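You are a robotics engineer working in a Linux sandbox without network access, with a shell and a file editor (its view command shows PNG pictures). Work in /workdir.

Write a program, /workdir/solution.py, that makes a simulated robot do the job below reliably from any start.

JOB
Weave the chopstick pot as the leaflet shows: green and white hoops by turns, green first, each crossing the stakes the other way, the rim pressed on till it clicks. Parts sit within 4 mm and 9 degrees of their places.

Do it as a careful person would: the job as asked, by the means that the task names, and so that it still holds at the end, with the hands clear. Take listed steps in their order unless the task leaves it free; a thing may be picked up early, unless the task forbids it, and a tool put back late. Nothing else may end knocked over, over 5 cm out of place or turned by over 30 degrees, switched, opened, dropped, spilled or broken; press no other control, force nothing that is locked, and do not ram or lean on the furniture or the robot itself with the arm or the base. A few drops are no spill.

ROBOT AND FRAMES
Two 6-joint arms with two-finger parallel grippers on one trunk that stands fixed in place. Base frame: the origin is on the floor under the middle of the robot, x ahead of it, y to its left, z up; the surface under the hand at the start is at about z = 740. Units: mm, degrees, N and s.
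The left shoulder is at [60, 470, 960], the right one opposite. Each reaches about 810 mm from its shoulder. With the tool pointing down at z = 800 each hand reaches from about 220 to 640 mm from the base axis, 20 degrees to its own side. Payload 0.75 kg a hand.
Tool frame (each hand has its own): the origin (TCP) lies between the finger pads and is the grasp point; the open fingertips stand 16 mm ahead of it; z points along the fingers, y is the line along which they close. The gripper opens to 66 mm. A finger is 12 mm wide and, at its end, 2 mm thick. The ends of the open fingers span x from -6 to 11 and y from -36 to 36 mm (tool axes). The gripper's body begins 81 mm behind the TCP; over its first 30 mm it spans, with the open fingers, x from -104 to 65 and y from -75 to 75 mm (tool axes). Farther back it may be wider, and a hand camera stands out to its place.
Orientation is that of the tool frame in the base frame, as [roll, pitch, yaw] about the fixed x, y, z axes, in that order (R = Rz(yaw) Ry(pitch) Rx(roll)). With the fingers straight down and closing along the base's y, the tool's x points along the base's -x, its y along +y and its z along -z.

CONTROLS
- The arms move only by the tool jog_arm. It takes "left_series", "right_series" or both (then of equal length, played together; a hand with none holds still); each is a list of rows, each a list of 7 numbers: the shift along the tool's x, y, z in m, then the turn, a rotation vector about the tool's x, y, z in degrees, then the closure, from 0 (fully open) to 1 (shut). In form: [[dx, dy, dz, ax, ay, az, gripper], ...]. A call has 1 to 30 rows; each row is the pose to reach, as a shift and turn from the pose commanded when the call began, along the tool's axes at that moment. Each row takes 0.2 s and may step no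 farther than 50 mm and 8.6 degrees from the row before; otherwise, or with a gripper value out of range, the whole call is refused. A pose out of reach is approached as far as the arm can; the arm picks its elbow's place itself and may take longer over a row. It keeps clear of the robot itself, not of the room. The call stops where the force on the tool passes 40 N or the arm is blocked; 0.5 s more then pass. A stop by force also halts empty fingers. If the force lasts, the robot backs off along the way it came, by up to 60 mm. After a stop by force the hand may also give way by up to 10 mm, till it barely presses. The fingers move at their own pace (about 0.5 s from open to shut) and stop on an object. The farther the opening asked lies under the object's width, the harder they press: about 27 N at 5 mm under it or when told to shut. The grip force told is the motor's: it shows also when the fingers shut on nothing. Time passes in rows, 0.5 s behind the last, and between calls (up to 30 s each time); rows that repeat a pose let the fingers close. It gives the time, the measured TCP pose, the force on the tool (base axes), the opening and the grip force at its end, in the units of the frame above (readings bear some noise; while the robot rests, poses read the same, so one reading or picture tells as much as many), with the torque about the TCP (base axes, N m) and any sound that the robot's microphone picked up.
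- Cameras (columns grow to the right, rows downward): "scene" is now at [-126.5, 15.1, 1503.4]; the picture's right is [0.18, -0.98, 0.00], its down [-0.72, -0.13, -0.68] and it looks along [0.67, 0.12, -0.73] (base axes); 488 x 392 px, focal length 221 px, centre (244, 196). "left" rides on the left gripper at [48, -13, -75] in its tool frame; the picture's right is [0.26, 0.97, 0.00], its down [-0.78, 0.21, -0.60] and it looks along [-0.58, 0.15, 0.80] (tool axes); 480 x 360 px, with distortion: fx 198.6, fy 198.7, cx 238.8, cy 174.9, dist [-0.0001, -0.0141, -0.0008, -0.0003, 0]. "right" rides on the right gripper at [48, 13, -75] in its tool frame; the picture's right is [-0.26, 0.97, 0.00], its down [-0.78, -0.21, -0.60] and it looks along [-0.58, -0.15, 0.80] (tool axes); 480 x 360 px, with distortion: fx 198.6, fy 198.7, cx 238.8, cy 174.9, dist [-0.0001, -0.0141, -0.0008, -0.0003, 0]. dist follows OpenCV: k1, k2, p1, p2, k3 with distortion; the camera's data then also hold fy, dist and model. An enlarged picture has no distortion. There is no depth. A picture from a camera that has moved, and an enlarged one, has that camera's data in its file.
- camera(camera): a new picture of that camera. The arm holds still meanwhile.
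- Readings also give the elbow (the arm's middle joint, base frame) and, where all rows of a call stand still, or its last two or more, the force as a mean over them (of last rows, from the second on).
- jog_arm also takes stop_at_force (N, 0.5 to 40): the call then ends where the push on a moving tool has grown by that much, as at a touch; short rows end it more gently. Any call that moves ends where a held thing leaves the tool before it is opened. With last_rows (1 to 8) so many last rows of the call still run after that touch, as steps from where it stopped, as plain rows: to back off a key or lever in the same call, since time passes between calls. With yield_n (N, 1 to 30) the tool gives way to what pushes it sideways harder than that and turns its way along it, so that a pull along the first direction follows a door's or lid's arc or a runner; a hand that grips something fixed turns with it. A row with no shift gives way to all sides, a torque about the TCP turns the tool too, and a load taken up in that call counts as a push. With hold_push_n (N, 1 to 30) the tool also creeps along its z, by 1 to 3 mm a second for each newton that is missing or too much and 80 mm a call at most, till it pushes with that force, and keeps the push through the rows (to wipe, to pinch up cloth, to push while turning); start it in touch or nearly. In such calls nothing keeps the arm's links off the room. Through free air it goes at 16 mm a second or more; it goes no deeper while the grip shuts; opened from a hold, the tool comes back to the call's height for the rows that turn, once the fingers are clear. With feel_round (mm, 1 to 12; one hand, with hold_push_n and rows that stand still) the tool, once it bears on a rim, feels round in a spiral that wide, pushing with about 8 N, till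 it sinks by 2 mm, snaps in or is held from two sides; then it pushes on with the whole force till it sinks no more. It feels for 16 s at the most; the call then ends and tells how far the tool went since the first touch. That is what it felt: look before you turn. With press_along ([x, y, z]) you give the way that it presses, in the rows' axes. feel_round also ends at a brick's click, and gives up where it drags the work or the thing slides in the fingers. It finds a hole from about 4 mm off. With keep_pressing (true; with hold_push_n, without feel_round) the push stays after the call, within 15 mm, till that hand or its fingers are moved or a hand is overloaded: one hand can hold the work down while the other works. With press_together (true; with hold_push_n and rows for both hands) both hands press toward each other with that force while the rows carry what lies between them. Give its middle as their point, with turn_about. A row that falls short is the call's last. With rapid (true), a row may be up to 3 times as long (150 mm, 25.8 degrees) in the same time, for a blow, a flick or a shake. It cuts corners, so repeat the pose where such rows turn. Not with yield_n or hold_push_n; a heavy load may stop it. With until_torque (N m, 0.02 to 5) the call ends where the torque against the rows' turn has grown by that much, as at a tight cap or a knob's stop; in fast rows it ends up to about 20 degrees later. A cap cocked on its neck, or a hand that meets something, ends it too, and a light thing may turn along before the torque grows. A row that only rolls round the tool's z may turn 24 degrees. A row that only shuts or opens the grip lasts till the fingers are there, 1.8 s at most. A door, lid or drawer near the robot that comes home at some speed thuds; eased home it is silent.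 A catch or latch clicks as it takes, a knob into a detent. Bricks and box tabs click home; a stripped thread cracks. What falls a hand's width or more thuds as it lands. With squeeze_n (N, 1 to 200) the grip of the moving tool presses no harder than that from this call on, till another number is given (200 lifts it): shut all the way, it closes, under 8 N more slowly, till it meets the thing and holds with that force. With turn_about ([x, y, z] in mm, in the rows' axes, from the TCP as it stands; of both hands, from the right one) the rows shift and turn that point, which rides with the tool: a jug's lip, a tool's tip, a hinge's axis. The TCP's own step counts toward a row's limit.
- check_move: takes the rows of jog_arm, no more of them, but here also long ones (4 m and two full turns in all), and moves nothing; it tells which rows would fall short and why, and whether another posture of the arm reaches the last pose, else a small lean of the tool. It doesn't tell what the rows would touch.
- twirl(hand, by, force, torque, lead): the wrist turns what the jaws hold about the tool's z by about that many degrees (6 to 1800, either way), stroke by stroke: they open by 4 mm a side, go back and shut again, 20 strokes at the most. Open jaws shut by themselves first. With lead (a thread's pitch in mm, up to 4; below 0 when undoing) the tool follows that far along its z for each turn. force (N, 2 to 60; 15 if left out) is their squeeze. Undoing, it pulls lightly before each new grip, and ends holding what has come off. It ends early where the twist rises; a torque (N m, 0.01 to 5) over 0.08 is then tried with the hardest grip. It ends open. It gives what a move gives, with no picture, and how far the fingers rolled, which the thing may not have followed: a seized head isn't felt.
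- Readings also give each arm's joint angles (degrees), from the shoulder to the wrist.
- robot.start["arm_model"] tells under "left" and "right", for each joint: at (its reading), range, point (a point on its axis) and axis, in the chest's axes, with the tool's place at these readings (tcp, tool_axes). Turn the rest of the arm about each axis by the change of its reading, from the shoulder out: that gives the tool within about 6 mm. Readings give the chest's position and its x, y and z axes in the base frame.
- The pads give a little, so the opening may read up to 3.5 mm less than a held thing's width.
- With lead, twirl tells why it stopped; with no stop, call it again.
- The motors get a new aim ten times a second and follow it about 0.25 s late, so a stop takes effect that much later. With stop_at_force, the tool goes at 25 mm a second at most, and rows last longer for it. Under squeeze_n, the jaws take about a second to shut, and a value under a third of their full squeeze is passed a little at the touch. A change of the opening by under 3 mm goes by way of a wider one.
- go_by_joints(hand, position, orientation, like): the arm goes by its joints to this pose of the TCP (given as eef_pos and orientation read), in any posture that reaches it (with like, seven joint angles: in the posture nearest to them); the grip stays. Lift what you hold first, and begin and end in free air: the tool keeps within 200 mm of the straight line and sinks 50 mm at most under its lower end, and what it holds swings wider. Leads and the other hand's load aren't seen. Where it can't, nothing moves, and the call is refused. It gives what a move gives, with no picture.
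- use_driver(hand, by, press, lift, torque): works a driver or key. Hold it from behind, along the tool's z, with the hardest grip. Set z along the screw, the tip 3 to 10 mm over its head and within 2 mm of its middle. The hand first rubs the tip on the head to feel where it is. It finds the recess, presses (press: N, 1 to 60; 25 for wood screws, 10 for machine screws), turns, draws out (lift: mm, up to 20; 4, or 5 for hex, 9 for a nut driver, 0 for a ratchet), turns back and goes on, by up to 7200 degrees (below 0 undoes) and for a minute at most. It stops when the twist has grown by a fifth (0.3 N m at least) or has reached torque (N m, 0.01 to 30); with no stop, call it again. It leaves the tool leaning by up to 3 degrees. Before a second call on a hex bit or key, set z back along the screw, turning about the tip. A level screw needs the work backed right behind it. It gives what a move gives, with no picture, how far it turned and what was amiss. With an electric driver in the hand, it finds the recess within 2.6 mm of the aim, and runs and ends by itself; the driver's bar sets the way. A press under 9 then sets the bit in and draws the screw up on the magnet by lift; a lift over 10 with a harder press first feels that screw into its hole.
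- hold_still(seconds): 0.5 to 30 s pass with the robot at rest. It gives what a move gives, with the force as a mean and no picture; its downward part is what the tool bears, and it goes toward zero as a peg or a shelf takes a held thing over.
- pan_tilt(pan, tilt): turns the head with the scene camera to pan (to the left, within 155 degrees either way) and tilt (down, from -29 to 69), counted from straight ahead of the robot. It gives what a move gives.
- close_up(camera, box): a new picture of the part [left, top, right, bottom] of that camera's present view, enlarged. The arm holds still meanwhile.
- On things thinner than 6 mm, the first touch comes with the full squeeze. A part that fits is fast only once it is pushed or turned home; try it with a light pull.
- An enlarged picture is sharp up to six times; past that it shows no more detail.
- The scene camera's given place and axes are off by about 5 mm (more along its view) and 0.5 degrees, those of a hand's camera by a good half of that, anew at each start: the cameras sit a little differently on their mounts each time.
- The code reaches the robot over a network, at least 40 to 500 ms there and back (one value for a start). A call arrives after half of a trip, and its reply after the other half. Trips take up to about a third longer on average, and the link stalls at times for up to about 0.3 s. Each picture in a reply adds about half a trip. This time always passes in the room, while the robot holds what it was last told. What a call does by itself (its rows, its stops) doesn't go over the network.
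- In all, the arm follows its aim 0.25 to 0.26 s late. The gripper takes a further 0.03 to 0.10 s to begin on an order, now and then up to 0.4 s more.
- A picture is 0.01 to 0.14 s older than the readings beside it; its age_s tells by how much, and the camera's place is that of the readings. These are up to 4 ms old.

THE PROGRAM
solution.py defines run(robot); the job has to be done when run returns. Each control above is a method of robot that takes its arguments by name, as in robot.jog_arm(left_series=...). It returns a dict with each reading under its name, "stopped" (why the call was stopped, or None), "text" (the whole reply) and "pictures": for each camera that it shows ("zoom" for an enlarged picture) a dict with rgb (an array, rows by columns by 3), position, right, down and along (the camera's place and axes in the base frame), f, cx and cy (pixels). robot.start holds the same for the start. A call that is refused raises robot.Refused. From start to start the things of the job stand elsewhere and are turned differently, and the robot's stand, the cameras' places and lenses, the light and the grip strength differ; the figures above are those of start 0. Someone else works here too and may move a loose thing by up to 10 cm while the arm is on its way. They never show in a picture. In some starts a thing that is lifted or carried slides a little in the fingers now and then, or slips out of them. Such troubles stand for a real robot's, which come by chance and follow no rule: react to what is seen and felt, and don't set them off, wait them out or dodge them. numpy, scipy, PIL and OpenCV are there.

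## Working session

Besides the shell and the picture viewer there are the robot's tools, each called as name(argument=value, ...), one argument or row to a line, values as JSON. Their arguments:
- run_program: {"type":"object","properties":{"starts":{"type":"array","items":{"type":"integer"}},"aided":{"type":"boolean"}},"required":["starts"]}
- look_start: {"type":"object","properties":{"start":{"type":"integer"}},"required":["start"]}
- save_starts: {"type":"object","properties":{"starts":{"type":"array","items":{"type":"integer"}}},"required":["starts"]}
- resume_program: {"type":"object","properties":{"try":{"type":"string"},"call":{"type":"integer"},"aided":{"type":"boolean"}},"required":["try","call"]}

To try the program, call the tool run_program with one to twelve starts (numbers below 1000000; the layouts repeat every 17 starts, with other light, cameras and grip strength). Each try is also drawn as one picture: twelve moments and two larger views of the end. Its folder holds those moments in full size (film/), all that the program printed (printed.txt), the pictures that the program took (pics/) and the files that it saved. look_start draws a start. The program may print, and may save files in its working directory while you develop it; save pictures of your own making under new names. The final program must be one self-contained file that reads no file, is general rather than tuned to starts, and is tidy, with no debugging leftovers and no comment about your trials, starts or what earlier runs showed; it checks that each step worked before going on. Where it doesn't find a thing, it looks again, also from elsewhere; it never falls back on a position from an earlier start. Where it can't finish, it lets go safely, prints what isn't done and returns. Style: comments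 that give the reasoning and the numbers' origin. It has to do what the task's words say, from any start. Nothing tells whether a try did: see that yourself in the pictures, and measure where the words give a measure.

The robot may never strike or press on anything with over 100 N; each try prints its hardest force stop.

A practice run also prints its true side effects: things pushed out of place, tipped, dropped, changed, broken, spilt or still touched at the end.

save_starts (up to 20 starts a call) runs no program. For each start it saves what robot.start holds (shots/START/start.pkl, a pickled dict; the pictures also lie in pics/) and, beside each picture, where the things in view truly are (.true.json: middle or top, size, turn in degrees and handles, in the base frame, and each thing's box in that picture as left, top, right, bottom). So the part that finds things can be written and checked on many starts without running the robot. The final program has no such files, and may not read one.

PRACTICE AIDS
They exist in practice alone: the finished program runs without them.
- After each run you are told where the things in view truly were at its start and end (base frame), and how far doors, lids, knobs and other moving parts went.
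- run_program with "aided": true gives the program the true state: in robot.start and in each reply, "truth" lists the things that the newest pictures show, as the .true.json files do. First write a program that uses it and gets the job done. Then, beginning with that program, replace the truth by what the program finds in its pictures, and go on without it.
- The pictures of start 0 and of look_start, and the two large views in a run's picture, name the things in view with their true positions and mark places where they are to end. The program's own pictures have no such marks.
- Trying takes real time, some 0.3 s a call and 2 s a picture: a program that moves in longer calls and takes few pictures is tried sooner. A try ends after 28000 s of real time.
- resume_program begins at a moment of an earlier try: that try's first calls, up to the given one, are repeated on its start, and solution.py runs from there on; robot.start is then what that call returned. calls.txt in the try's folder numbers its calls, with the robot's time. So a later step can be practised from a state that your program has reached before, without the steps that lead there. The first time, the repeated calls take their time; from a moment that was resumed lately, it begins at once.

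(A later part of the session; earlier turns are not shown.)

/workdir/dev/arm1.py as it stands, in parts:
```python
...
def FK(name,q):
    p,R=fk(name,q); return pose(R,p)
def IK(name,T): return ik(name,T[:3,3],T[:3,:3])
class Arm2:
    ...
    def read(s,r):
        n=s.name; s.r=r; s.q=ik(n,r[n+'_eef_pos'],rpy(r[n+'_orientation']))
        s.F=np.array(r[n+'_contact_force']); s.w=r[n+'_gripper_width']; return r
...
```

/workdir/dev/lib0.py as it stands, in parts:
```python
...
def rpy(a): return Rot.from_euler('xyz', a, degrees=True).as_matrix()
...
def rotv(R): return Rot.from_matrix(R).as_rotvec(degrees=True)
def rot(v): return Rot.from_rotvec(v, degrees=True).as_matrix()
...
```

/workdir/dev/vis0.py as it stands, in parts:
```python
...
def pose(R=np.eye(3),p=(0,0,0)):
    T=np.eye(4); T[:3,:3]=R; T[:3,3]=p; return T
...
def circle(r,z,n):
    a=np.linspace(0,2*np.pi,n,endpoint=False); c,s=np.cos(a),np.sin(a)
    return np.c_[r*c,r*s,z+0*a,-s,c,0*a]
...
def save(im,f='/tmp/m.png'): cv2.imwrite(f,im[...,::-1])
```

```bash
cd /workdir; stat -c '%y %n' runs/008_start*/log.pkl runs/008_start*/solution.py; cat > /tmp/t.py <<'EOF'
exec(open('/workdir/dev/lib0.py').read());exec(open('/workdir/dev/vis0.py').read());exec(open('/workdir/dev/arm1.py').read())
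import sys
rec,st=pickle.load(open('runs/008_start3/log.pkl','rb'))
def T(r): return pose(rpy(r['left_orientation']),r['left_eef_pos'])
cmds=[T(st),T(st)]; prev=st
for i,(k,r) in enumerate(rec):
    row=k['left_series'][-1]; D=pose(rot(row[3:6]),np.array(row[:3])*1000)
    cmds[0]=cmds[0]@D
    Rm=T(prev)[:3,:3]; cmds[1]=pose(Rm@D[:3,:3]@Rm.T@cmds[1][:3,:3],cmds[1][:3,3]+Rm@D[:3,3])
    q=IK('left',T(r)); qp=IK('left',T(prev))
    print(i,len(k['left_series']),'%.1f'%(r['time_s']-prev['time_s']),'mv',(q-qp)[:5],'dqA',(q-IK('left',cmds[0]))[:5],'dqB',(q-IK('left',cmds[1]))[:5],r['left_contact_force'])
    prev=r
EOF
python3 /tmp/t.py | tr -s ' '
```

```text
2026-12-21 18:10:07.455121526 +0000 runs/008_start14/log.pkl
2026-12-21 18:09:55.791121124 +0000 runs/008_start3/log.pkl
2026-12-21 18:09:46.843120816 +0000 runs/008_start8/log.pkl
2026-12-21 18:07:31.481149148 +0000 runs/008_start14/solution.py
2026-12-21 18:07:29.899505936 +0000 runs/008_start3/solution.py
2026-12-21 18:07:31.389302004 +0000 runs/008_start8/solution.py
0 13 7.1 mv [-21.02 11.6 6.93 0.23 -19.47] dqA [ 0.15 -0.45 0.23 0.31 0.38] dqB [ 0.15 -0.45 0.23 0.31 0.38] [-13.7, 7.1, -1.2]
1 1 1.0 mv [ 0.01 0.18 -0.12 0. -0.06] dqA [ 0.11 -0.53 0.01 0.24 0.24] dqB [ 0.11 -0.53 0.01 0.24 0.24] [-7.9, 4.8, 0.5]
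2 1 1.1 mv [-0.03 0.06 0.07 0.11 -0.33] dqA [ 0.03 -0.72 -0.02 0.28 -0.17] dqB [ 0.03 -0.72 -0.01 0.28 -0.17] [0.0, -0.7, 5.8]
3 1 1.0 mv [-0.02 0.3 -0.01 -0.01 0.01] dqA [-0.04 -0.67 -0.13 0.21 -0.23] dqB [-0.04 -0.68 -0.12 0.21 -0.24] [-1.4, 0.7, 4.0]
4 1 1.1 mv [ 0.02 0.5 -0.02 0.09 0.42] dqA [-0.07 -0.42 -0.25 0.23 0.11] dqB [-0.08 -0.44 -0.23 0.23 0.1 ] [-6.5, 4.9, 0.0]
5 1 1.0 mv [ 0. -0.01 0.26 0.31 -0.05] dqA [-0.12 -0.68 -0.09 0.47 -0.02] dqB [-0.12 -0.7 -0.06 0.47 -0.03] [2.2, -1.6, 5.7]
6 1 1.1 mv [ 0.02 0.26 -0.01 -0. 0.05] dqA [-0.15 -0.67 -0.2 0.4 -0.05] dqB [-0.16 -0.7 -0.16 0.4 -0.06] [0.9, 0.2, 3.7]
7 1 1.0 mv [-0. 0.14 0.19 -0. -0.03] dqA [-0.2 -0.79 -0.11 0.33 -0.16] dqB [-0.21 -0.82 -0.06 0.32 -0.17] [0.0, 1.0, 4.3]
8 1 1.2 mv [-0.04 0.45 0.02 0.2 0.03] dqA [-0.29 -0.59 -0.19 0.46 -0.2 ] dqB [-0.3 -0.63 -0.13 0.45 -0.22] [-0.9, 0.5, 3.1]
9 1 1.1 mv [0.17 0.11 0.21 0.01 0.07] dqA [-0.17 -0.72 -0.08 0.4 -0.21] dqB [-0.18 -0.78 -0. 0.39 -0.24] [1.5, -0.1, 5.8]
10 1 1.1 mv [ 0.02 0.55 -0.03 0.1 0.18] dqA [-0.2 -0.42 -0.2 0.43 -0.12] dqB [-0.21 -0.49 -0.12 0.42 -0.14] [-5.2, 3.1, 0.7]
11 1 1.0 mv [-0.01 0.08 0.09 -0. -0.07] dqA [-0.26 -0.59 -0.21 0.36 -0.27] dqB [-0.27 -0.66 -0.12 0.35 -0.3 ] [-0.6, 1.0, 3.5]
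12 1 1.0 mv [0.05 0.34 0.21 0.1 0.15] dqA [-0.26 -0.5 -0.1 0.39 -0.2 ] dqB [-0.28 -0.58 0.01 0.38 -0.24] [-4.5, 3.5, 1.4]
13 1 1.1 mv [0.04 0.12 0.27 0.01 0. ] dqA [-0.27 -0.63 0.08 0.33 -0.28] dqB [-0.29 -0.72 0.19 0.32 -0.31] [2.1, -0.8, 5.8]
14 1 1.1 mv [ 0.13 0.21 0.1 0.01 -0.01] dqA [-0.19 -0.67 0.07 0.27 -0.37] dqB [-0.21 -0.76 0.2 0.26 -0.41] [-2.8, 1.5, 1.9]
15 1 1.2 mv [-0.03 0.06 -0.07 0.1 0.3 ] dqA [-0.17 -0.35 0.11 0.44 0.01] dqB [-0.19 -0.44 0.22 0.43 -0.03] [-3.2, 3.2, 1.8]
16 1 1.0 mv [-0. 0.03 -0.08 -0. 0.04] dqA [-0.13 -0.07 0.13 0.51 0.13] dqB [-0.14 -0.15 0.25 0.5 0.1 ] [-12.7, 6.4, -1.8]
17 1 1.0 mv [ 0.06 0. -0.01 -0.31 0.01] dqA [-0.01 0.18 0.22 0.27 0.21] dqB [-0.03 0.1 0.34 0.26 0.18] [-4.6, 2.2, -1.1]
18 1 1.2 mv [-0.04 -0.07 -0.06 -0. -0.07] dqA [-0.01 0.36 0.27 0.33 0.22] dqB [-0.02 0.27 0.39 0.32 0.19] [-8.6, 2.5, -3.3]
19 1 1.0 mv [ 0.03 0.02 -0.13 -0.1 -0.09] dqA [0.07 0.63 0.24 0.3 0.21] dqB [0.06 0.53 0.37 0.29 0.18] [-6.1, 3.1, -3.7]
20 1 1.1 mv [-0.29 0.05 -0.13 0.18 0.08] dqA [-0.16 0.94 0.21 0.55 0.37] dqB [-0.17 0.83 0.35 0.55 0.34] [-0.8, -0.4, -3.9]
21 1 1.1 mv [-0. -0.04 -0.05 0. -0.21] dqA [-0.11 1.15 0.26 0.63 0.24] dqB [-0.12 1.02 0.41 0.62 0.21] [1.7, -2.0, -3.9]
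22 1 1.1 mv [-0.04 -0.07 -0. 0.01 -0.13] dqA [-0.1 1.33 0.36 0.7 0.19] dqB [-0.11 1.19 0.53 0.69 0.16] [-0.3, -0.5, -5.5]
23 1 1.0 mv [ 0.04 -0.12 -0.04 -0.22 -0.13] dqA [-0.01 1.46 0.42 0.55 0.14] dqB [-0.01 1.3 0.6 0.54 0.1 ] [6.2, -2.8, -4.5]
24 1 1.1 mv [-0. -0.12 -0.08 -0.21 -0. ] dqA [0.03 1.58 0.44 0.41 0.21] dqB [0.04 1.41 0.64 0.4 0.18] [3.7, -2.2, -6.0]
25 1 1.2 mv [-0.15 -0.33 -0.12 -0. -0.05] dqA [-0.07 1.51 0.42 0.47 0.24] dqB [-0.06 1.32 0.65 0.46 0.2 ] [1.4, -0.6, -5.4]
26 1 1.1 mv [ 0.01 -0.17 -0.2 -0.1 -0.13] dqA [-0. 1.58 0.32 0.45 0.19] dqB [0.01 1.37 0.57 0.44 0.16] [3.8, -2.7, -4.5]
27 1 1.1 mv [-0.06 -0.23 -0.14 -0.2 -0.03] dqA [-0.01 1.6 0.28 0.31 0.25] dqB [0. 1.37 0.55 0.3 0.21] [0.7, 0.0, -7.8]
28 1 1.1 mv [-0.1 -0.35 -0.04 0.11 -0.21] dqA [-0.06 1.5 0.34 0.49 0.12] dqB [-0.04 1.25 0.63 0.48 0.07] [5.7, -4.4, -4.7]
29 1 1.1 mv [-0.02 -0.17 -0.14 -0.21 0.1 ] dqA [-0.02 1.58 0.3 0.36 0.3 ] dqB [-0.01 1.32 0.61 0.34 0.26] [6.8, -2.5, -3.1]
30 1 1.1 mv [-0.07 -0.26 0.01 0.01 -0.15] dqA [-0.05 1.57 0.42 0.43 0.23] dqB [-0.03 1.28 0.74 0.42 0.18] [3.2, -3.5, -5.5]
31 1 1.3 mv [ 0. -0.21 -0.25 0.01 0.06] dqA [0. 1.61 0.26 0.51 0.37] dqB [0.03 1.31 0.61 0.49 0.32] [5.2, -2.5, -5.1]
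32 1 1.0 mv [-0.04 -0.35 -0.07 -0.09 -0.18] dqA [0.01 1.51 0.29 0.49 0.27] dqB [0.04 1.19 0.67 0.47 0.22] [8.0, -5.1, -3.6]
33 1 1.1 mv [-0.01 -0.11 -0.15 -0.2 -0.05] dqA [0.05 1.65 0.24 0.36 0.3 ] dqB [0.08 1.31 0.64 0.34 0.25] [0.0, -0.5, -7.6]
34 1 1.0 mv [-0.09 -0.41 -0.03 0.02 -0.26] dqA [0.01 1.5 0.31 0.44 0.12] dqB [0.04 1.14 0.73 0.42 0.07] [9.1, -6.1, -2.6]
35 1 1.1 mv [-0.01 -0.19 -0.08 -0.1 -0.04] dqA [0.05 1.56 0.34 0.42 0.16] dqB [0.08 1.18 0.77 0.4 0.11] [3.3, -2.7, -5.6]
36 1 1.0 mv [-0. -0.23 -0.06 -0.2 -0.02] dqA [0.09 1.58 0.38 0.29 0.22] dqB [0.13 1.18 0.83 0.27 0.17] [0.1, -0.8, -6.2]
37 1 1.1 mv [-0.02 -0.04 -0.03 0. -0.03] dqA [0.02 1.29 0.25 0.22 0.12] dqB [0.06 0.91 0.68 0.2 0.06] [3.5, -2.4, -4.4]
38 1 1.1 mv [-0. 0.01 -0.05 0.1 -0.06] dqA [-0.03 1.04 0.1 0.26 -0.02] dqB [ 0.01 0.68 0.51 0.24 -0.07] [5.0, -3.0, -1.3]
39 1 1.1 mv [ 0. -0.01 -0.02 0. 0.03] dqA [-0.08 0.78 -0.02 0.19 -0.07] dqB [-0.05 0.43 0.38 0.17 -0.12] [7.4, -4.4, 0.2]
40 1 1.0 mv [-0.01 -0.03 0.17 0.21 -0.03] dqA [-0.14 0.5 0.04 0.32 -0.18] dqB [-0.11 0.16 0.44 0.3 -0.23] [1.8, 0.4, -2.6]
41 1 1.2 mv [-0.01 -0.01 0.01 0. -0.01] dqA [-0.2 0.24 -0.04 0.25 -0.26] dqB [-0.17 -0.1 0.35 0.23 -0.32] [6.9, -3.8, 2.6]
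42 1 1.0 mv [ 0.05 0.03 -0.01 -0. 0.08] dqA [-0.2 0.02 -0.15 0.18 -0.26] dqB [-0.17 -0.32 0.25 0.16 -0.32] [2.6, 0.6, 1.0]
43 1 1.0 mv [0.02 0.06 0.04 0.3 0.21] dqA [-0.23 -0.17 -0.21 0.41 -0.14] dqB [-0.2 -0.52 0.2 0.39 -0.2 ] [2.2, -0.9, 2.5]
44 1 1.1 mv [ 0.16 -0.05 0.13 -0.01 0.22] dqA [-0.12 -0.47 -0.18 0.33 0. ] dqB [-0.09 -0.82 0.24 0.31 -0.06] [-2.7, 2.5, 1.2]
45 1 1.1 mv [ 0.01 0.11 -0.02 -0. 0.11] dqA [-0.16 -0.61 -0.3 0.26 0.03] dqB [-0.13 -0.96 0.13 0.24 -0.04] [0.5, -0.1, 3.0]
46 1 1.1 mv [-0.02 0.07 0.49 0.1 -0.15] dqA [-0.23 -0.79 0.09 0.28 -0.2 ] dqB [-0.21 -1.15 0.53 0.26 -0.28] [-0.8, 0.6, 3.7]
47 1 1.0 mv [ 0.14 0.34 -0.03 -0.01 0.09] dqA [-0.14 -0.7 -0.04 0.2 -0.19] dqB [-0.12 -1.08 0.41 0.18 -0.27] [-0.2, 0.8, 4.2]
48 1 1.1 mv [0.03 0.43 0.11 0.09 0.16] dqA [-0.17 -0.53 -0.03 0.23 -0.11] dqB [-0.14 -0.91 0.43 0.21 -0.19] [-7.3, 3.9, 0.9]
49 1 1.1 mv [ 0.01 0.08 0.15 -0. -0.03] dqA [-0.21 -0.69 0.02 0.15 -0.22] dqB [-0.19 -1.08 0.49 0.13 -0.3 ] [1.8, -0.3, 5.4]
50 1 1.1 mv [ 0.04 0.49 -0.02 0.31 0.13] dqA [-0.22 -0.45 -0.1 0.39 -0.17] dqB [-0.2 -0.85 0.38 0.38 -0.25] [-1.5, 2.4, 2.4]
51 1 1.0 mv [ 0.12 0.16 0.11 0. -0.07] dqA [-0.15 -0.54 -0.09 0.33 -0.32] dqB [-0.13 -0.94 0.4 0.31 -0.41] [-2.6, 2.7, 1.9]
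52 1 1.1 mv [0.05 0.24 0.03 0.1 0.33] dqA [-0.16 -0.55 -0.16 0.36 -0.07] dqB [-0.14 -0.96 0.34 0.34 -0.17] [-5.4, 3.1, 0.8]
53 1 1.0 mv [ 0. 0.21 -0. -0. 0.09] dqA [-0.2 -0.59 -0.27 0.28 -0.06] dqB [-0.19 -1.01 0.25 0.26 -0.16] [1.7, -0.3, 5.0]
54 1 1.3 mv [ 0.08 0.06 0.44 0.01 -0.1 ] dqA [-0.17 -0.78 0.07 0.22 -0.24] dqB [-0.16 -1.2 0.6 0.2 -0.34] [-2.6, 1.6, 2.8]
55 1 1.0 mv [0.12 0.35 0.04 0.01 0.01] dqA [-0.1 -0.68 0.01 0.16 -0.31] dqB [-0.09 -1.11 0.55 0.14 -0.42] [-1.6, 1.2, 2.1]
56 1 1.1 mv [ 0.02 0.48 -0.04 0.1 0.46] dqA [-0.13 -0.45 -0.14 0.19 0.07] dqB [-0.11 -0.89 0.41 0.17 -0.04] [-8.9, 4.9, -0.6]
57 1 1.0 mv [-0.04 0.01 0.2 0.1 -0.1 ] dqA [-0.22 -0.69 -0.04 0.22 -0.11] dqB [-0.2 -1.13 0.52 0.2 -0.23] [3.6, -0.8, 5.7]
58 1 1.1 mv [ 0.1 0.24 0.03 0.01 -0.07] dqA [-0.17 -0.7 -0.1 0.16 -0.26] dqB [-0.16 -1.15 0.46 0.14 -0.38] [0.3, 1.4, 3.2]
59 1 1.1 mv [ 0.04 0.01 0.58 -0.22 -0.39] dqA [-0.06 -0.66 -0.21 0.37 0.14] dqB [-0.06 -1.12 0.37 0.36 0.02] [2.1, -2.9, 6.1]
60 2 1.2 mv [ 0.08 0.02 -0.58 0.74 1.06] dqA [-0.32 -0.33 0.45 0.3 0. ] dqB [-0.3 -0.77 1.01 0.29 -0.11] [-10.8, 7.6, -3.3]
61 3 1.5 mv [-0.19 -0.53 -0.15 -0.56 -0.72] dqA [0. 1.43 0.27 0.55 0.35] dqB [0.02 0.99 0.81 0.57 0.26] [7.0, -3.2, -5.4]
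62 1 1.0 mv [ 0.19 0.07 0.13 0.6 -0.02] dqA [-0.25 -0.92 0.19 0.11 -0.59] dqB [-0.27 -1.22 0.58 0.16 -0.69] [-1.5, 0.5, 2.3]
63 2 1.3 mv [-0.29 0.03 0.35 0.11 -0.08] dqA [-0. 1.5 -0.23 0.27 0.24] dqB [-0.01 1.26 0.04 0.31 0.19] [15.7, -8.9, -0.5]
64 3 1.4 mv [-0. 0.22 0.02 -0.64 0.27] dqA [-0.12 -0.85 0.82 0.47 -0.54] dqB [-0.13 -1.02 0.98 0.5 -0.55] [-12.9, 7.2, -1.3]
65 1 1.2 mv [ 0.17 -0.03 -0.07 -0.14 0.3 ] dqA [-0.42 1.55 -0.18 0.39 0.03] dqB [-0.43 1.42 -0.07 0.44 0.05] [10.9, -6.0, -3.8]
66 2 1.3 mv [ 0.09 0.1 0.31 -0.06 -0.02] dqA [-0.09 -0.82 0.01 0.21 -0.16] dqB [-0.12 -0.87 0. 0.27 -0.11] [1.1, -1.3, 4.5]
67 3 1.4 mv [-0.34 -0.13 -0.86 1. -0.6 ] dqA [-0.06 1.68 0.28 0.29 0.25] dqB [-0.07 1.72 0.16 0.34 0.31] [2.4, -3.3, -4.7]
68 1 1.0 mv [-0.03 0.02 -0.11 0.05 0.07] dqA [-0.09 1.74 0.06 0.34 0.18] dqB [-0.12 1.78 -0.05 0.42 0.23] [2.7, -2.0, -5.9]
69 2 1.3 mv [ 0.39 0.36 0.82 -0.16 0.55] dqA [-0.33 -0.59 -0.38 0.5 -0.27] dqB [-0.36 -0.35 -0.73 0.53 -0.18] [0.3, 0.8, 3.4]
70 3 1.4 mv [-0.4 0.13 -0.33 -0.86 -0.69] dqA [ 0.05 -0.44 0.36 0.41 0.16] dqB [ 0.04 -0.16 -0.01 0.45 0.24] [-6.0, 3.7, 1.4]
71 1 1.1 mv [ 0.24 -0.43 0. 0.61 -0.09] dqA [-0.17 1.79 -0.34 0. 0.1 ] dqB [-0.17 2.07 -0.68 0.04 0.14] [11.1, -5.6, -4.4]
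72 2 1.2 mv [-0.07 -0.17 -0.09 0.16 0.57] dqA [ 0.03 1.5 0.56 0.24 -0.2 ] dqB [ 0.04 1.75 0.24 0.26 -0.16] [-1.7, -0.3, -7.7]
73 3 1.4 mv [-0.03 0.19 -0.15 -0.73 -0.55] dqA [-0.02 -0.71 0.25 0.56 0.14] dqB [-0.02 -0.35 -0.28 0.57 0.28] [-4.7, 1.9, 3.3]
74 1 1.1 mv [-0.11 0.01 -0.09 0.65 1.17] dqA [0.14 1.68 0.16 0.15 0.19] dqB [ 0.16 2.06 -0.37 0.15 0.3 ] [-1.3, 0.5, -7.2]
75 2 1.2 mv [ 0.44 -0.29 -0.03 -0.01 -0.27] dqA [-0.26 1.41 0.24 0.37 0.11] dqB [-0.22 1.8 -0.3 0.33 0.24] [6.3, -3.3, -3.0]
76 3 1.5 mv [-0.51 0.29 0.45 -0.4 0.15] dqA [ 0.05 -0.52 -0.57 0.5 0.25] dqB [ 0.07 -0. -1.31 0.48 0.43] [0.7, -1.4, 3.5]
77 1 1.0 mv [ 0.03 -0.02 -0.3 0.63 0.02] dqA [-0.17 1.62 0.4 0.25 0.22] dqB [-0.13 2.22 -0.4 0.22 0.39] [0.8, 0.4, -7.2]
78 2 1.3 mv [ 0.66 0.16 0.75 -1.08 -1.29] dqA [-0.11 -0.66 -0.05 0.41 0.06] dqB [-0.06 0.12 -1.15 0.32 0.34] [1.8, -0.2, 5.8]
79 3 1.4 mv [0.01 0.05 0.13 0.1 0.62] dqA [-0.02 -0.57 0.28 0.29 -0.62] dqB [ 0.03 0.22 -0.82 0.19 -0.33] [-1.6, 1.0, 1.4]
80 1 1.1 mv [ 0.02 0.02 -0.01 -0.17 0.08] dqA [ 0.06 -0.3 -0.06 0.19 -0.17] dqB [ 0.11 0.49 -1.16 0.08 0.11] [-4.4, 1.9, 0.1]
81 2 1.2 mv [-0.07 -0.04 0.07 1.01 0.18] dqA [ 0.12 -0.57 0.32 0.24 -0.23] dqB [ 0.17 0.22 -0.78 0.13 0.05] [-8.6, 4.1, -0.6]
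82 3 1.4 mv [-0.31 -0.62 -0.05 -0.72 -0.13] dqA [ 0.07 1.24 0.32 0.54 -0.15] dqB [ 0.14 2.05 -0.8 0.43 0.1 ] [15.7, -9.4, -1.1]
83 1 1.1 mv [ 0.15 0.57 -0.31 0.12 -0.06] dqA [-0.27 -0.72 0.68 0.4 -0.2 ] dqB [-0.23 0.17 -0.6 0.29 0.14] [-12.0, 7.9, -0.4]
84 2 1.3 mv [ 0.04 0.08 0.31 -0.05 -0.78] dqA [-0.2 -0.4 0.06 0.51 -0.19] dqB [-0.16 0.49 -1.21 0.41 0.15] [4.6, -1.2, 5.3]
85 3 1.4 mv [-0.25 -0.39 -0.66 0.33 -0.05] dqA [ 0.27 1.53 0.67 0.08 -0.06] dqB [ 0.34 2.48 -0.63 -0.02 0.26] [2.7, -1.9, -5.6]
86 1 1.1 mv [ 0.27 -0.23 -0.01 0.35 0.13] dqA [-0.18 1.47 -0.35 0.17 -0.16] dqB [-0.11 2.46 -1.66 0.09 0.13] [10.1, -5.2, -3.2]
87 2 1.4 mv [ 0. 0.56 0.06 0.09 -0.01] dqA [-0.08 -0.69 0.36 0.31 -0.01] dqB [-0.02 0.35 -1.09 0.21 0.36] [-9.5, 6.8, 0.1]
88 3 1.5 mv [ 0.05 -0.55 0.58 -0.23 0.98] dqA [-0.01 1.28 0.1 0.32 -0.08] dqB [ 0.06 2.33 -1.34 0.23 0.27] [15.2, -8.5, -0.8]
89 1 1.1 mv [-0.51 0.35 -0.35 0.32 -0.79] dqA [ 0.03 -0.87 0.95 0.35 0.03] dqB [ 0.09 0.22 -0.64 0.26 0.48] [-12.2, 6.0, -0.6]
90 2 1.3 mv [ 0.55 0.12 -0.38 -0.17 0.55] dqA [-0.18 -0.62 0.52 0.24 -0.28] dqB [-0.13 0.48 -1.06 0.15 0.16] [-11.6, 8.0, -1.8]
91 3 1.4 mv [-0.02 0.07 0.34 -0.86 -0.5 ] dqA [ 0.14 -0.55 -0.25 0.33 0.14] dqB [ 0.19 0.53 -1.81 0.24 0.59] [3.3, -2.2, 5.4]
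92 1 1.1 mv [-0.51 0.19 -0.25 0.86 -0.04] dqA [ 0.14 -0.41 0.27 0.24 0.09] dqB [ 0.21 0.68 -1.3 0.13 0.53] [-12.5, 6.6, -0.9]
93 2 1.3 mv [ 0.3 0.02 -0.06 0.11 0.14] dqA [-0.19 -0.23 0.36 0.33 -0.73] dqB [-0.13 0.88 -1.23 0.23 -0.29] [-6.2, 4.5, -0.5]
94 3 1.5 mv [ 0.05 -0.25 -0.43 -0.14 0.19] dqA [-0.08 1.93 -0. 0.3 0.56] dqB [-0. 3.09 -1.61 0.22 0.97] [0.2, -0.7, -6.1]
95 1 1.1 mv [-0.23 0.12 0.01 -0.66 0.38] dqA [ 0.16 -0.44 -0.09 0.71 -0.06] dqB [ 0.23 0.87 -1.96 0.61 0.44] [-11.7, 6.5, -1.1]
96 2 1.2 mv [ 0.4 -0.1 0.42 -0.06 0.07] dqA [-0.14 1.83 -0.47 0.49 0.08] dqB [-0.06 3.18 -2.33 0.39 0.54] [14.6, -6.9, -2.6]
97 3 1.5 mv [-0.09 0.01 0.22 0.56 0.16] dqA [ 0.24 -0.49 -0.39 0.17 -0.16] dqB [ 0.29 0.93 -2.4 0.09 0.38] [0.0, -0.7, 2.8]
98 1 1.0 mv [-0.11 0. -0.58 0.19 -0.02] dqA [0.15 1.74 0.13 0.16 0.09] dqB [ 0.22 3.26 -1.94 0.06 0.59] [-0.6, -0.2, -6.4]
99 2 1.3 mv [ 0.01 -0.05 -0.19 0.04 0.06] dqA [-0.12 -0.47 -0.33 0.33 0.21] dqB [-0.04 1.16 -2.62 0.2 0.81] [-1.5, 0.7, 3.6]
100 3 1.4 mv [-0.01 -0.15 0.8 -0.73 -0.56] dqA [-0.12 1.71 -0.38 0.62 0.33] dqB [-0.04 3.37 -2.65 0.5 0.88] [16.7, -8.4, -0.7]
101 1 1.1 mv [-0.01 0.28 0.25 -0.21 0.37] dqA [-0.11 -0.69 0.06 0.46 -0.24] dqB [-0.06 1.06 -2.41 0.34 0.43] [-4.0, 3.0, 1.9]
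102 2 1.2 mv [-0.45 -0.66 0.14 1.1 -0.89] dqA [-0.03 1.34 -0.01 0.35 0.09] dqB [ 0.07 3.16 -2.49 0.21 0.69] [15.2, -9.7, -0.5]
103 3 1.5 mv [ 0.29 0.41 0.08 -0.66 0.52] dqA [-0.35 -0.64 -0.03 0.6 -0.28] dqB [-0.28 1.26 -2.69 0.44 0.42] [-2.8, 2.6, 2.0]
104 1 1.0 mv [ 0.1 0.29 -0.05 -0.4 -0.34] dqA [-0.16 -0.51 -0.09 0.45 0.34] dqB [-0.08 1.39 -2.74 0.28 1.03] [-2.8, 3.0, 3.7]
105 2 1.3 mv [ 0.26 0.04 -0.67 0.63 0.02] dqA [-0.19 -0.48 0.36 0.09 0.06] dqB [-0.1 1.44 -2.31 -0.09 0.74] [-11.5, 7.6, -1.1]
106 3 1.4 mv [-0.34 -0.26 -0.05 0.12 0.5 ] dqA [ 0.22 1.81 0.22 0.17 -0.26] dqB [ 0.33 3.74 -2.38 -0.01 0.34] [1.8, -1.4, -7.7]
107 1 1.1 mv [ 0.21 0.03 -0.09 0. 0.06] dqA [-0.17 -0.65 0.2 0.33 -0.31] dqB [-0.08 1.39 -2.64 0.15 0.42] [3.7, -1.3, 5.8]
108 2 1.2 mv [-0.12 -0.29 -0.03 -0.01 -0.37] dqA [0.25 1.59 0.24 0.22 0.26] dqB [ 0.37 3.69 -2.59 0.04 0.92] [-0.2, -1.0, -7.9]
109 4 1.6 mv [-0.05 2.25 4.58 0.07 -9.63] dqA [ 0.2 -0.54 -0.43 0.2 0.25] dqB [ 0.29 1.82 -3.9 -0.01 1.29] [2.3, -1.3, 6.0]
110 1 1.1 mv [-0.02 0.07 0.04 0. -0.1 ] dqA [ 0.18 -0.47 -0.39 0.2 0.15] dqB [ 0.28 1.89 -3.86 -0. 1.19] [2.4, -1.2, 5.5]
111 4 1.7 mv [-0.14 -2.4 -4.32 0.02 9.13] dqA [ 0.05 1.5 0.54 0.31 -0.35] dqB [ 0.16 4.14 -3.11 0.13 0.59] [-0.1, -1.1, -8.1]
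112 1 1.3 mv [ 0. -0.02 -0.11 -0. 0.13] dqA [ 0.05 1.48 0.43 0.31 -0.23] dqB [ 0.17 4.12 -3.22 0.13 0.72] [-0.4, -0.3, -8.1]
113 4 1.8 mv [-0.04 2.31 4.27 -0.03 -8.97] dqA [ 0.01 -0.59 -0.56 0.19 0.44] dqB [ 0.09 2.19 -4.71 -0.02 1.74] [1.4, -1.6, 4.9]
114 1 1.1 mv [-0.01 0.05 0.17 0. -0.12] dqA [-0. -0.54 -0.39 0.2 0.32] dqB [ 0.08 2.24 -4.54 -0.01 1.62] [2.5, -2.4, 5.5]
115 4 1.7 mv [ 0.04 -2.34 -4.31 0.01 8.95] dqA [ 0.04 1.51 0.56 0.3 -0.37] dqB [ 0.14 4.57 -3.76 0.11 0.81] [0.1, -0.2, -8.2]
116 1 1.0 mv [-0.04 0.03 -0.25 -0. 0.22] dqA [ 0. 1.54 0.31 0.3 -0.15] dqB [ 0.11 4.61 -4.01 0.11 1.03] [0.3, -0.8, -7.6]
117 4 1.7 mv [ 3.85 -9.19 13.05 0.06 -4.46] dqA [-0.37 1.46 -0.43 0.18 0.16] dqB [-0.38 4.55 -3.99 -0.02 0.57] [14.3, -7.1, -0.7]
118 1 1.1 mv [ 0.03 -0.11 0.18 -0. -0.07] dqA [-0.34 1.35 -0.25 0.17 0.09] dqB [-0.35 4.44 -3.8 -0.03 0.5 ] [13.0, -7.8, -0.2]
119 4 1.6 mv [ -3.83 6.92 -12.63 0.06 4.2 ] dqA [ 0.06 -0.85 0.91 0.4 -0.48] dqB [ 0.18 2.27 -3.37 0.22 0.62] [-13.1, 7.0, -2.7]
120 1 1.1 mv [-0.08 0.16 -0.27 -0. 0.11] dqA [-0.02 -0.69 0.64 0.4 -0.36] dqB [ 0.1 2.43 -3.64 0.21 0.73] [-13.3, 7.0, -2.2]
121 4 1.7 mv [-6.87 -2.56 6.52 -0.05 -2.05] dqA [ 0.16 1.52 -0.2 0.57 0.04] dqB [ 0.58 4.46 -4.11 0.41 0.91] [15.1, -6.9, -1.0]
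122 1 1.0 mv [-0.04 -0.04 0.07 -0. -0.02] dqA [ 0.12 1.48 -0.14 0.57 0.02] dqB [ 0.53 4.42 -4.04 0.4 0.89] [13.3, -6.3, -0.9]
123 4 1.7 mv [ 6.62 2.55 -6.75 0.05 2.29] dqA [-0.31 -0.74 0.47 0.39 -0.14] dqB [-0.18 2.34 -3.86 0.2 1.05] [-12.8, 8.0, -2.4]
124 1 1.1 mv [ 0.01 0.12 -0.18 -0. 0.07] dqA [-0.3 -0.62 0.29 0.39 -0.07] dqB [-0.17 2.46 -4.05 0.2 1.12] [-12.4, 8.2, -1.8]
```

```bash
cd /workdir; cat > /tmp/t.py <<'EOF'
exec(open('/workdir/dev/lib0.py').read());exec(open('/workdir/dev/vis0.py').read());exec(open('/workdir/dev/arm1.py').read())
def T(r): return pose(rpy(r['left_orientation']),r['left_eef_pos'])
def jac(name,q,back=0):
    f=lambda q:FK(name,q)@pose(p=[0,0,-back])
    A=f(q); J=np.zeros((6,6))
    for i in range(6):
        d=np.zeros(6); d[i]=1e-3
        B=f(q+d); J[:3,i]=(B-A)[:3,3]/np.radians(1e-3)/1000; J[3:,i]=rotv(B[:3,:3]@A[:3,:3].T)/1e-3
    return J
im=np.full((1500,1800,3),255,np.uint8)
for si,s in enumerate((3,8,14)):
    rec,st=pickle.load(open(f'runs/008_start{s}/log.pkl','rb'))
    c=T(st); DQ=[];TAU=[];MV=[];Q=[]; qp=IK('left',c)
    for i,(k,r) in enumerate(rec):
        row=k['left_series'][-1]; c=c@pose(rot(row[3:6]),np.array(row[:3])*1000)
        q=IK('left',T(r)); DQ.append(q-IK('left',c)); MV.append(q-qp); qp=q; Q.append(q)
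        J=jac('left',q,200); TAU.append(np.r_[J[:3,:3].T@r['left_contact_force'],J[3:,3:].T@r['left_moment']])
    DQ,TAU,MV=map(np.array,(DQ,TAU,MV))
    for j in range(5):
        x0,y0=si*600+300,j*300+150
        cv2.line(im,(x0-280,y0),(x0+280,y0),(200,200,200)); cv2.line(im,(x0,y0-140),(x0,y0+140),(200,200,200))
        sx=[400,140,250,300,300][j]; sy=[150,35,35,400,300][j]
        for i in range(1,109): cv2.circle(im,(int(x0+DQ[i,j]*sx),int(y0-TAU[i,j]*sy)),3,((255,0,0) if MV[i,j]>.08 else (0,0,255) if MV[i,j]<-.08 else (0,160,0)),-1 if i<59 else 1)
    if s==8:
        for i in range(1,30): print(i,MV[i],DQ[i],TAU[i])
save(im)
EOF
python3 /tmp/t.py | tr -s ' '
```

```text
1 [-0.03 0.25 0.1 0.1 -0.24 -0.17] [ 0.1 -0.67 0.59 0.05 -0.19 0.02] [-0.07 -1.55 2.21 0.09 -0.11 0.05]
2 [ 0.02 0.34 -0.04 0.1 0.1 -0. ] [ 0.07 -0.58 0.45 0.08 -0.18 -0.06] [ 0.47 -1.09 2.44 -0.09 -0.43 0.01]
3 [-0.02 0.17 -0.1 0.21 0.04 -0.08] [-0. -0.66 0.25 0.22 -0.22 -0.22] [ 0.24 -1.69 1.22 -0.1 -0.42 0.02]
4 [-0.01 0.41 -0. -0.01 0.09 -0. ] [-0.06 -0.5 0.15 0.14 -0.21 -0.31] [-0.28 -1.1 1.48 0.03 -0.42 0.03]
5 [-0.03 0.15 0.07 0. 0.08 0.37] [-0.13 -0.6 0.11 0.07 -0.21 -0.01] [ 0.07 -1.73 0.63 -0. -0.44 -0.03]
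6 [ 0.13 0.36 -0.13 0. 0.16 0.23] [-0.06 -0.49 -0.11 0. -0.13 0.14] [-0.54 -1.56 0.51 0.05 -0.4 -0.02]
7 [-0.01 0.42 -0.05 0.2 0.33 -0.06] [-0.11 -0.31 -0.27 0.14 0.12 -0. ] [ 0.24 -1.76 0.97 -0.13 -0.41 -0.04]
8 [-0.03 -0.01 0.28 -0. -0.17 -0.03] [-0.19 -0.57 -0.09 0.07 -0.13 -0.11] [ 0.14 -1.83 -1.84 -0.1 0.4 -0.05]
9 [ 0.06 0.15 0.1 0. -0.06 0.06] [-0.18 -0.67 -0.09 -0. -0.26 -0.13] [-0.31 -2.33 -1.34 0.05 0.04 -0.01]
10 [ 0.04 0.35 -0.03 0.21 0.19 -0.02] [-0.2 -0.57 -0.22 0.14 -0.16 -0.23] [-0.38 -1.67 -0.5 -0.11 -0.42 -0.06]
11 [-0. 0.26 0.1 0.11 0.04 0.07] [-0.25 -0.56 -0.22 0.18 -0.2 -0.24] [-0.11 -1.36 -0.06 -0.14 -0.38 -0.04]
12 [ 0.11 0.09 0.13 0.01 -0.02 0.1 ] [-0.19 -0.72 -0.19 0.11 -0.3 -0.22] [-0.27 -2.73 -2.1 -0. 0.17 -0.05]
13 [ 0. 0.31 0.1 0.22 -0.02 0.05] [-0.24 -0.65 -0.19 0.26 -0.4 -0.25] [ 0.05 -1.64 -1.25 -0.08 -0.24 -0.02]
14 [-0. 0.46 0.14 0. 0.6 0.01] [-0.29 -0.45 -0.15 0.19 0.13 -0.32] [-0.03 -1.42 0.99 0.03 -0.41 -0.04]
15 [0.01 0.02 0.01 0. 0.07 0.01] [-0.23 -0.17 -0.04 0.26 0.27 -0.23] [-0.55 -1.14 2.06 -0.01 -0.45 -0.05]
16 [ 0. 0.02 -0.05 0. 0.03 0.01] [-0.18 0.09 0.01 0.33 0.38 -0.15] [ 0.21 -0.68 0.6 -0.02 0.23 -0. ]
17 [ 0.01 -0.04 0.08 -0.21 -0.14 0.06] [-0.12 0.3 0.19 0.19 0.33 -0.01] [-0.18 -0.25 0.54 0.06 0.36 -0.01]
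18 [ 0.02 0.04 -0.06 0. -0.18 0.02] [-0.05 0.59 0.23 0.27 0.23 0.09] [-0.2 0.27 0.84 0.04 0.25 0. ]
19 [-0.04 0.01 -0.4 -0.01 0.09 -0.04] [-0.04 0.85 -0.07 0.33 0.39 0.13] [ 0.24 0.8 1.77 0.04 -0.24 0.04]
20 [ 0.01 0. -0.06 -0.33 -0.04 -0.2 ] [ 0.02 1.11 -0.03 0.07 0.43 0.01] [ 0.44 1.63 0.44 -0.07 0.34 0.03]
21 [-0.11 -0.03 0.02 0.21 -0.28 -0.07] [-0.04 1.32 0.09 0.34 0.23 0.02] [0.33 2.35 0.48 0.03 0.28 0.04]
22 [-0.02 0. -0.07 -0. 0.06 -0.02] [-0.01 1.58 0.13 0.41 0.37 0.08] [0.27 3.01 1.7 0.02 0.06 0.01]
23 [-0.01 -0.1 -0.03 -0.31 -0.28 0.07] [0.02 1.73 0.2 0.17 0.17 0.22] [-0.03 2.88 0.5 -0.01 0.4 -0. ]
24 [ 0.01 -0.21 -0.13 0. 0.03 0.01] [0.08 1.78 0.17 0.24 0.29 0.31] [0.43 3.28 1.02 0.05 0.45 0.04]
25 [-0.03 -0.18 0.01 -0.03 -0.13 -0.52] [ 0.1 1.85 0.28 0.28 0.24 -0.13] [0.09 3.04 1.29 0.09 0.32 0.06]
26 [-0.11 -0.2 -0.3 0. 0.1 -0.01] [ 0.04 1.9 0.09 0.36 0.42 -0.06] [0.03 3.38 2.05 0.05 0.05 0.03]
27 [-0.07 -0.47 -0.06 -0.2 -0.27 -0.02] [ 0.02 1.68 0.13 0.23 0.22 -0. ] [ 0.17 2.92 -0.14 0.09 0.43 0.03]
28 [-0.01 -0.32 0.08 -0.1 -0.26 -0.08] [ 0.06 1.61 0.31 0.2 0.04 -0.01] [0.52 2.94 0.14 0.06 0.42 0.05]
29 [-0.05 -0.26 -0.12 0.01 -0.02 -0.05] [0.06 1.6 0.29 0.27 0.1 0.02] [0.48 3.49 0.46 0.05 0.42 0.05]
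```

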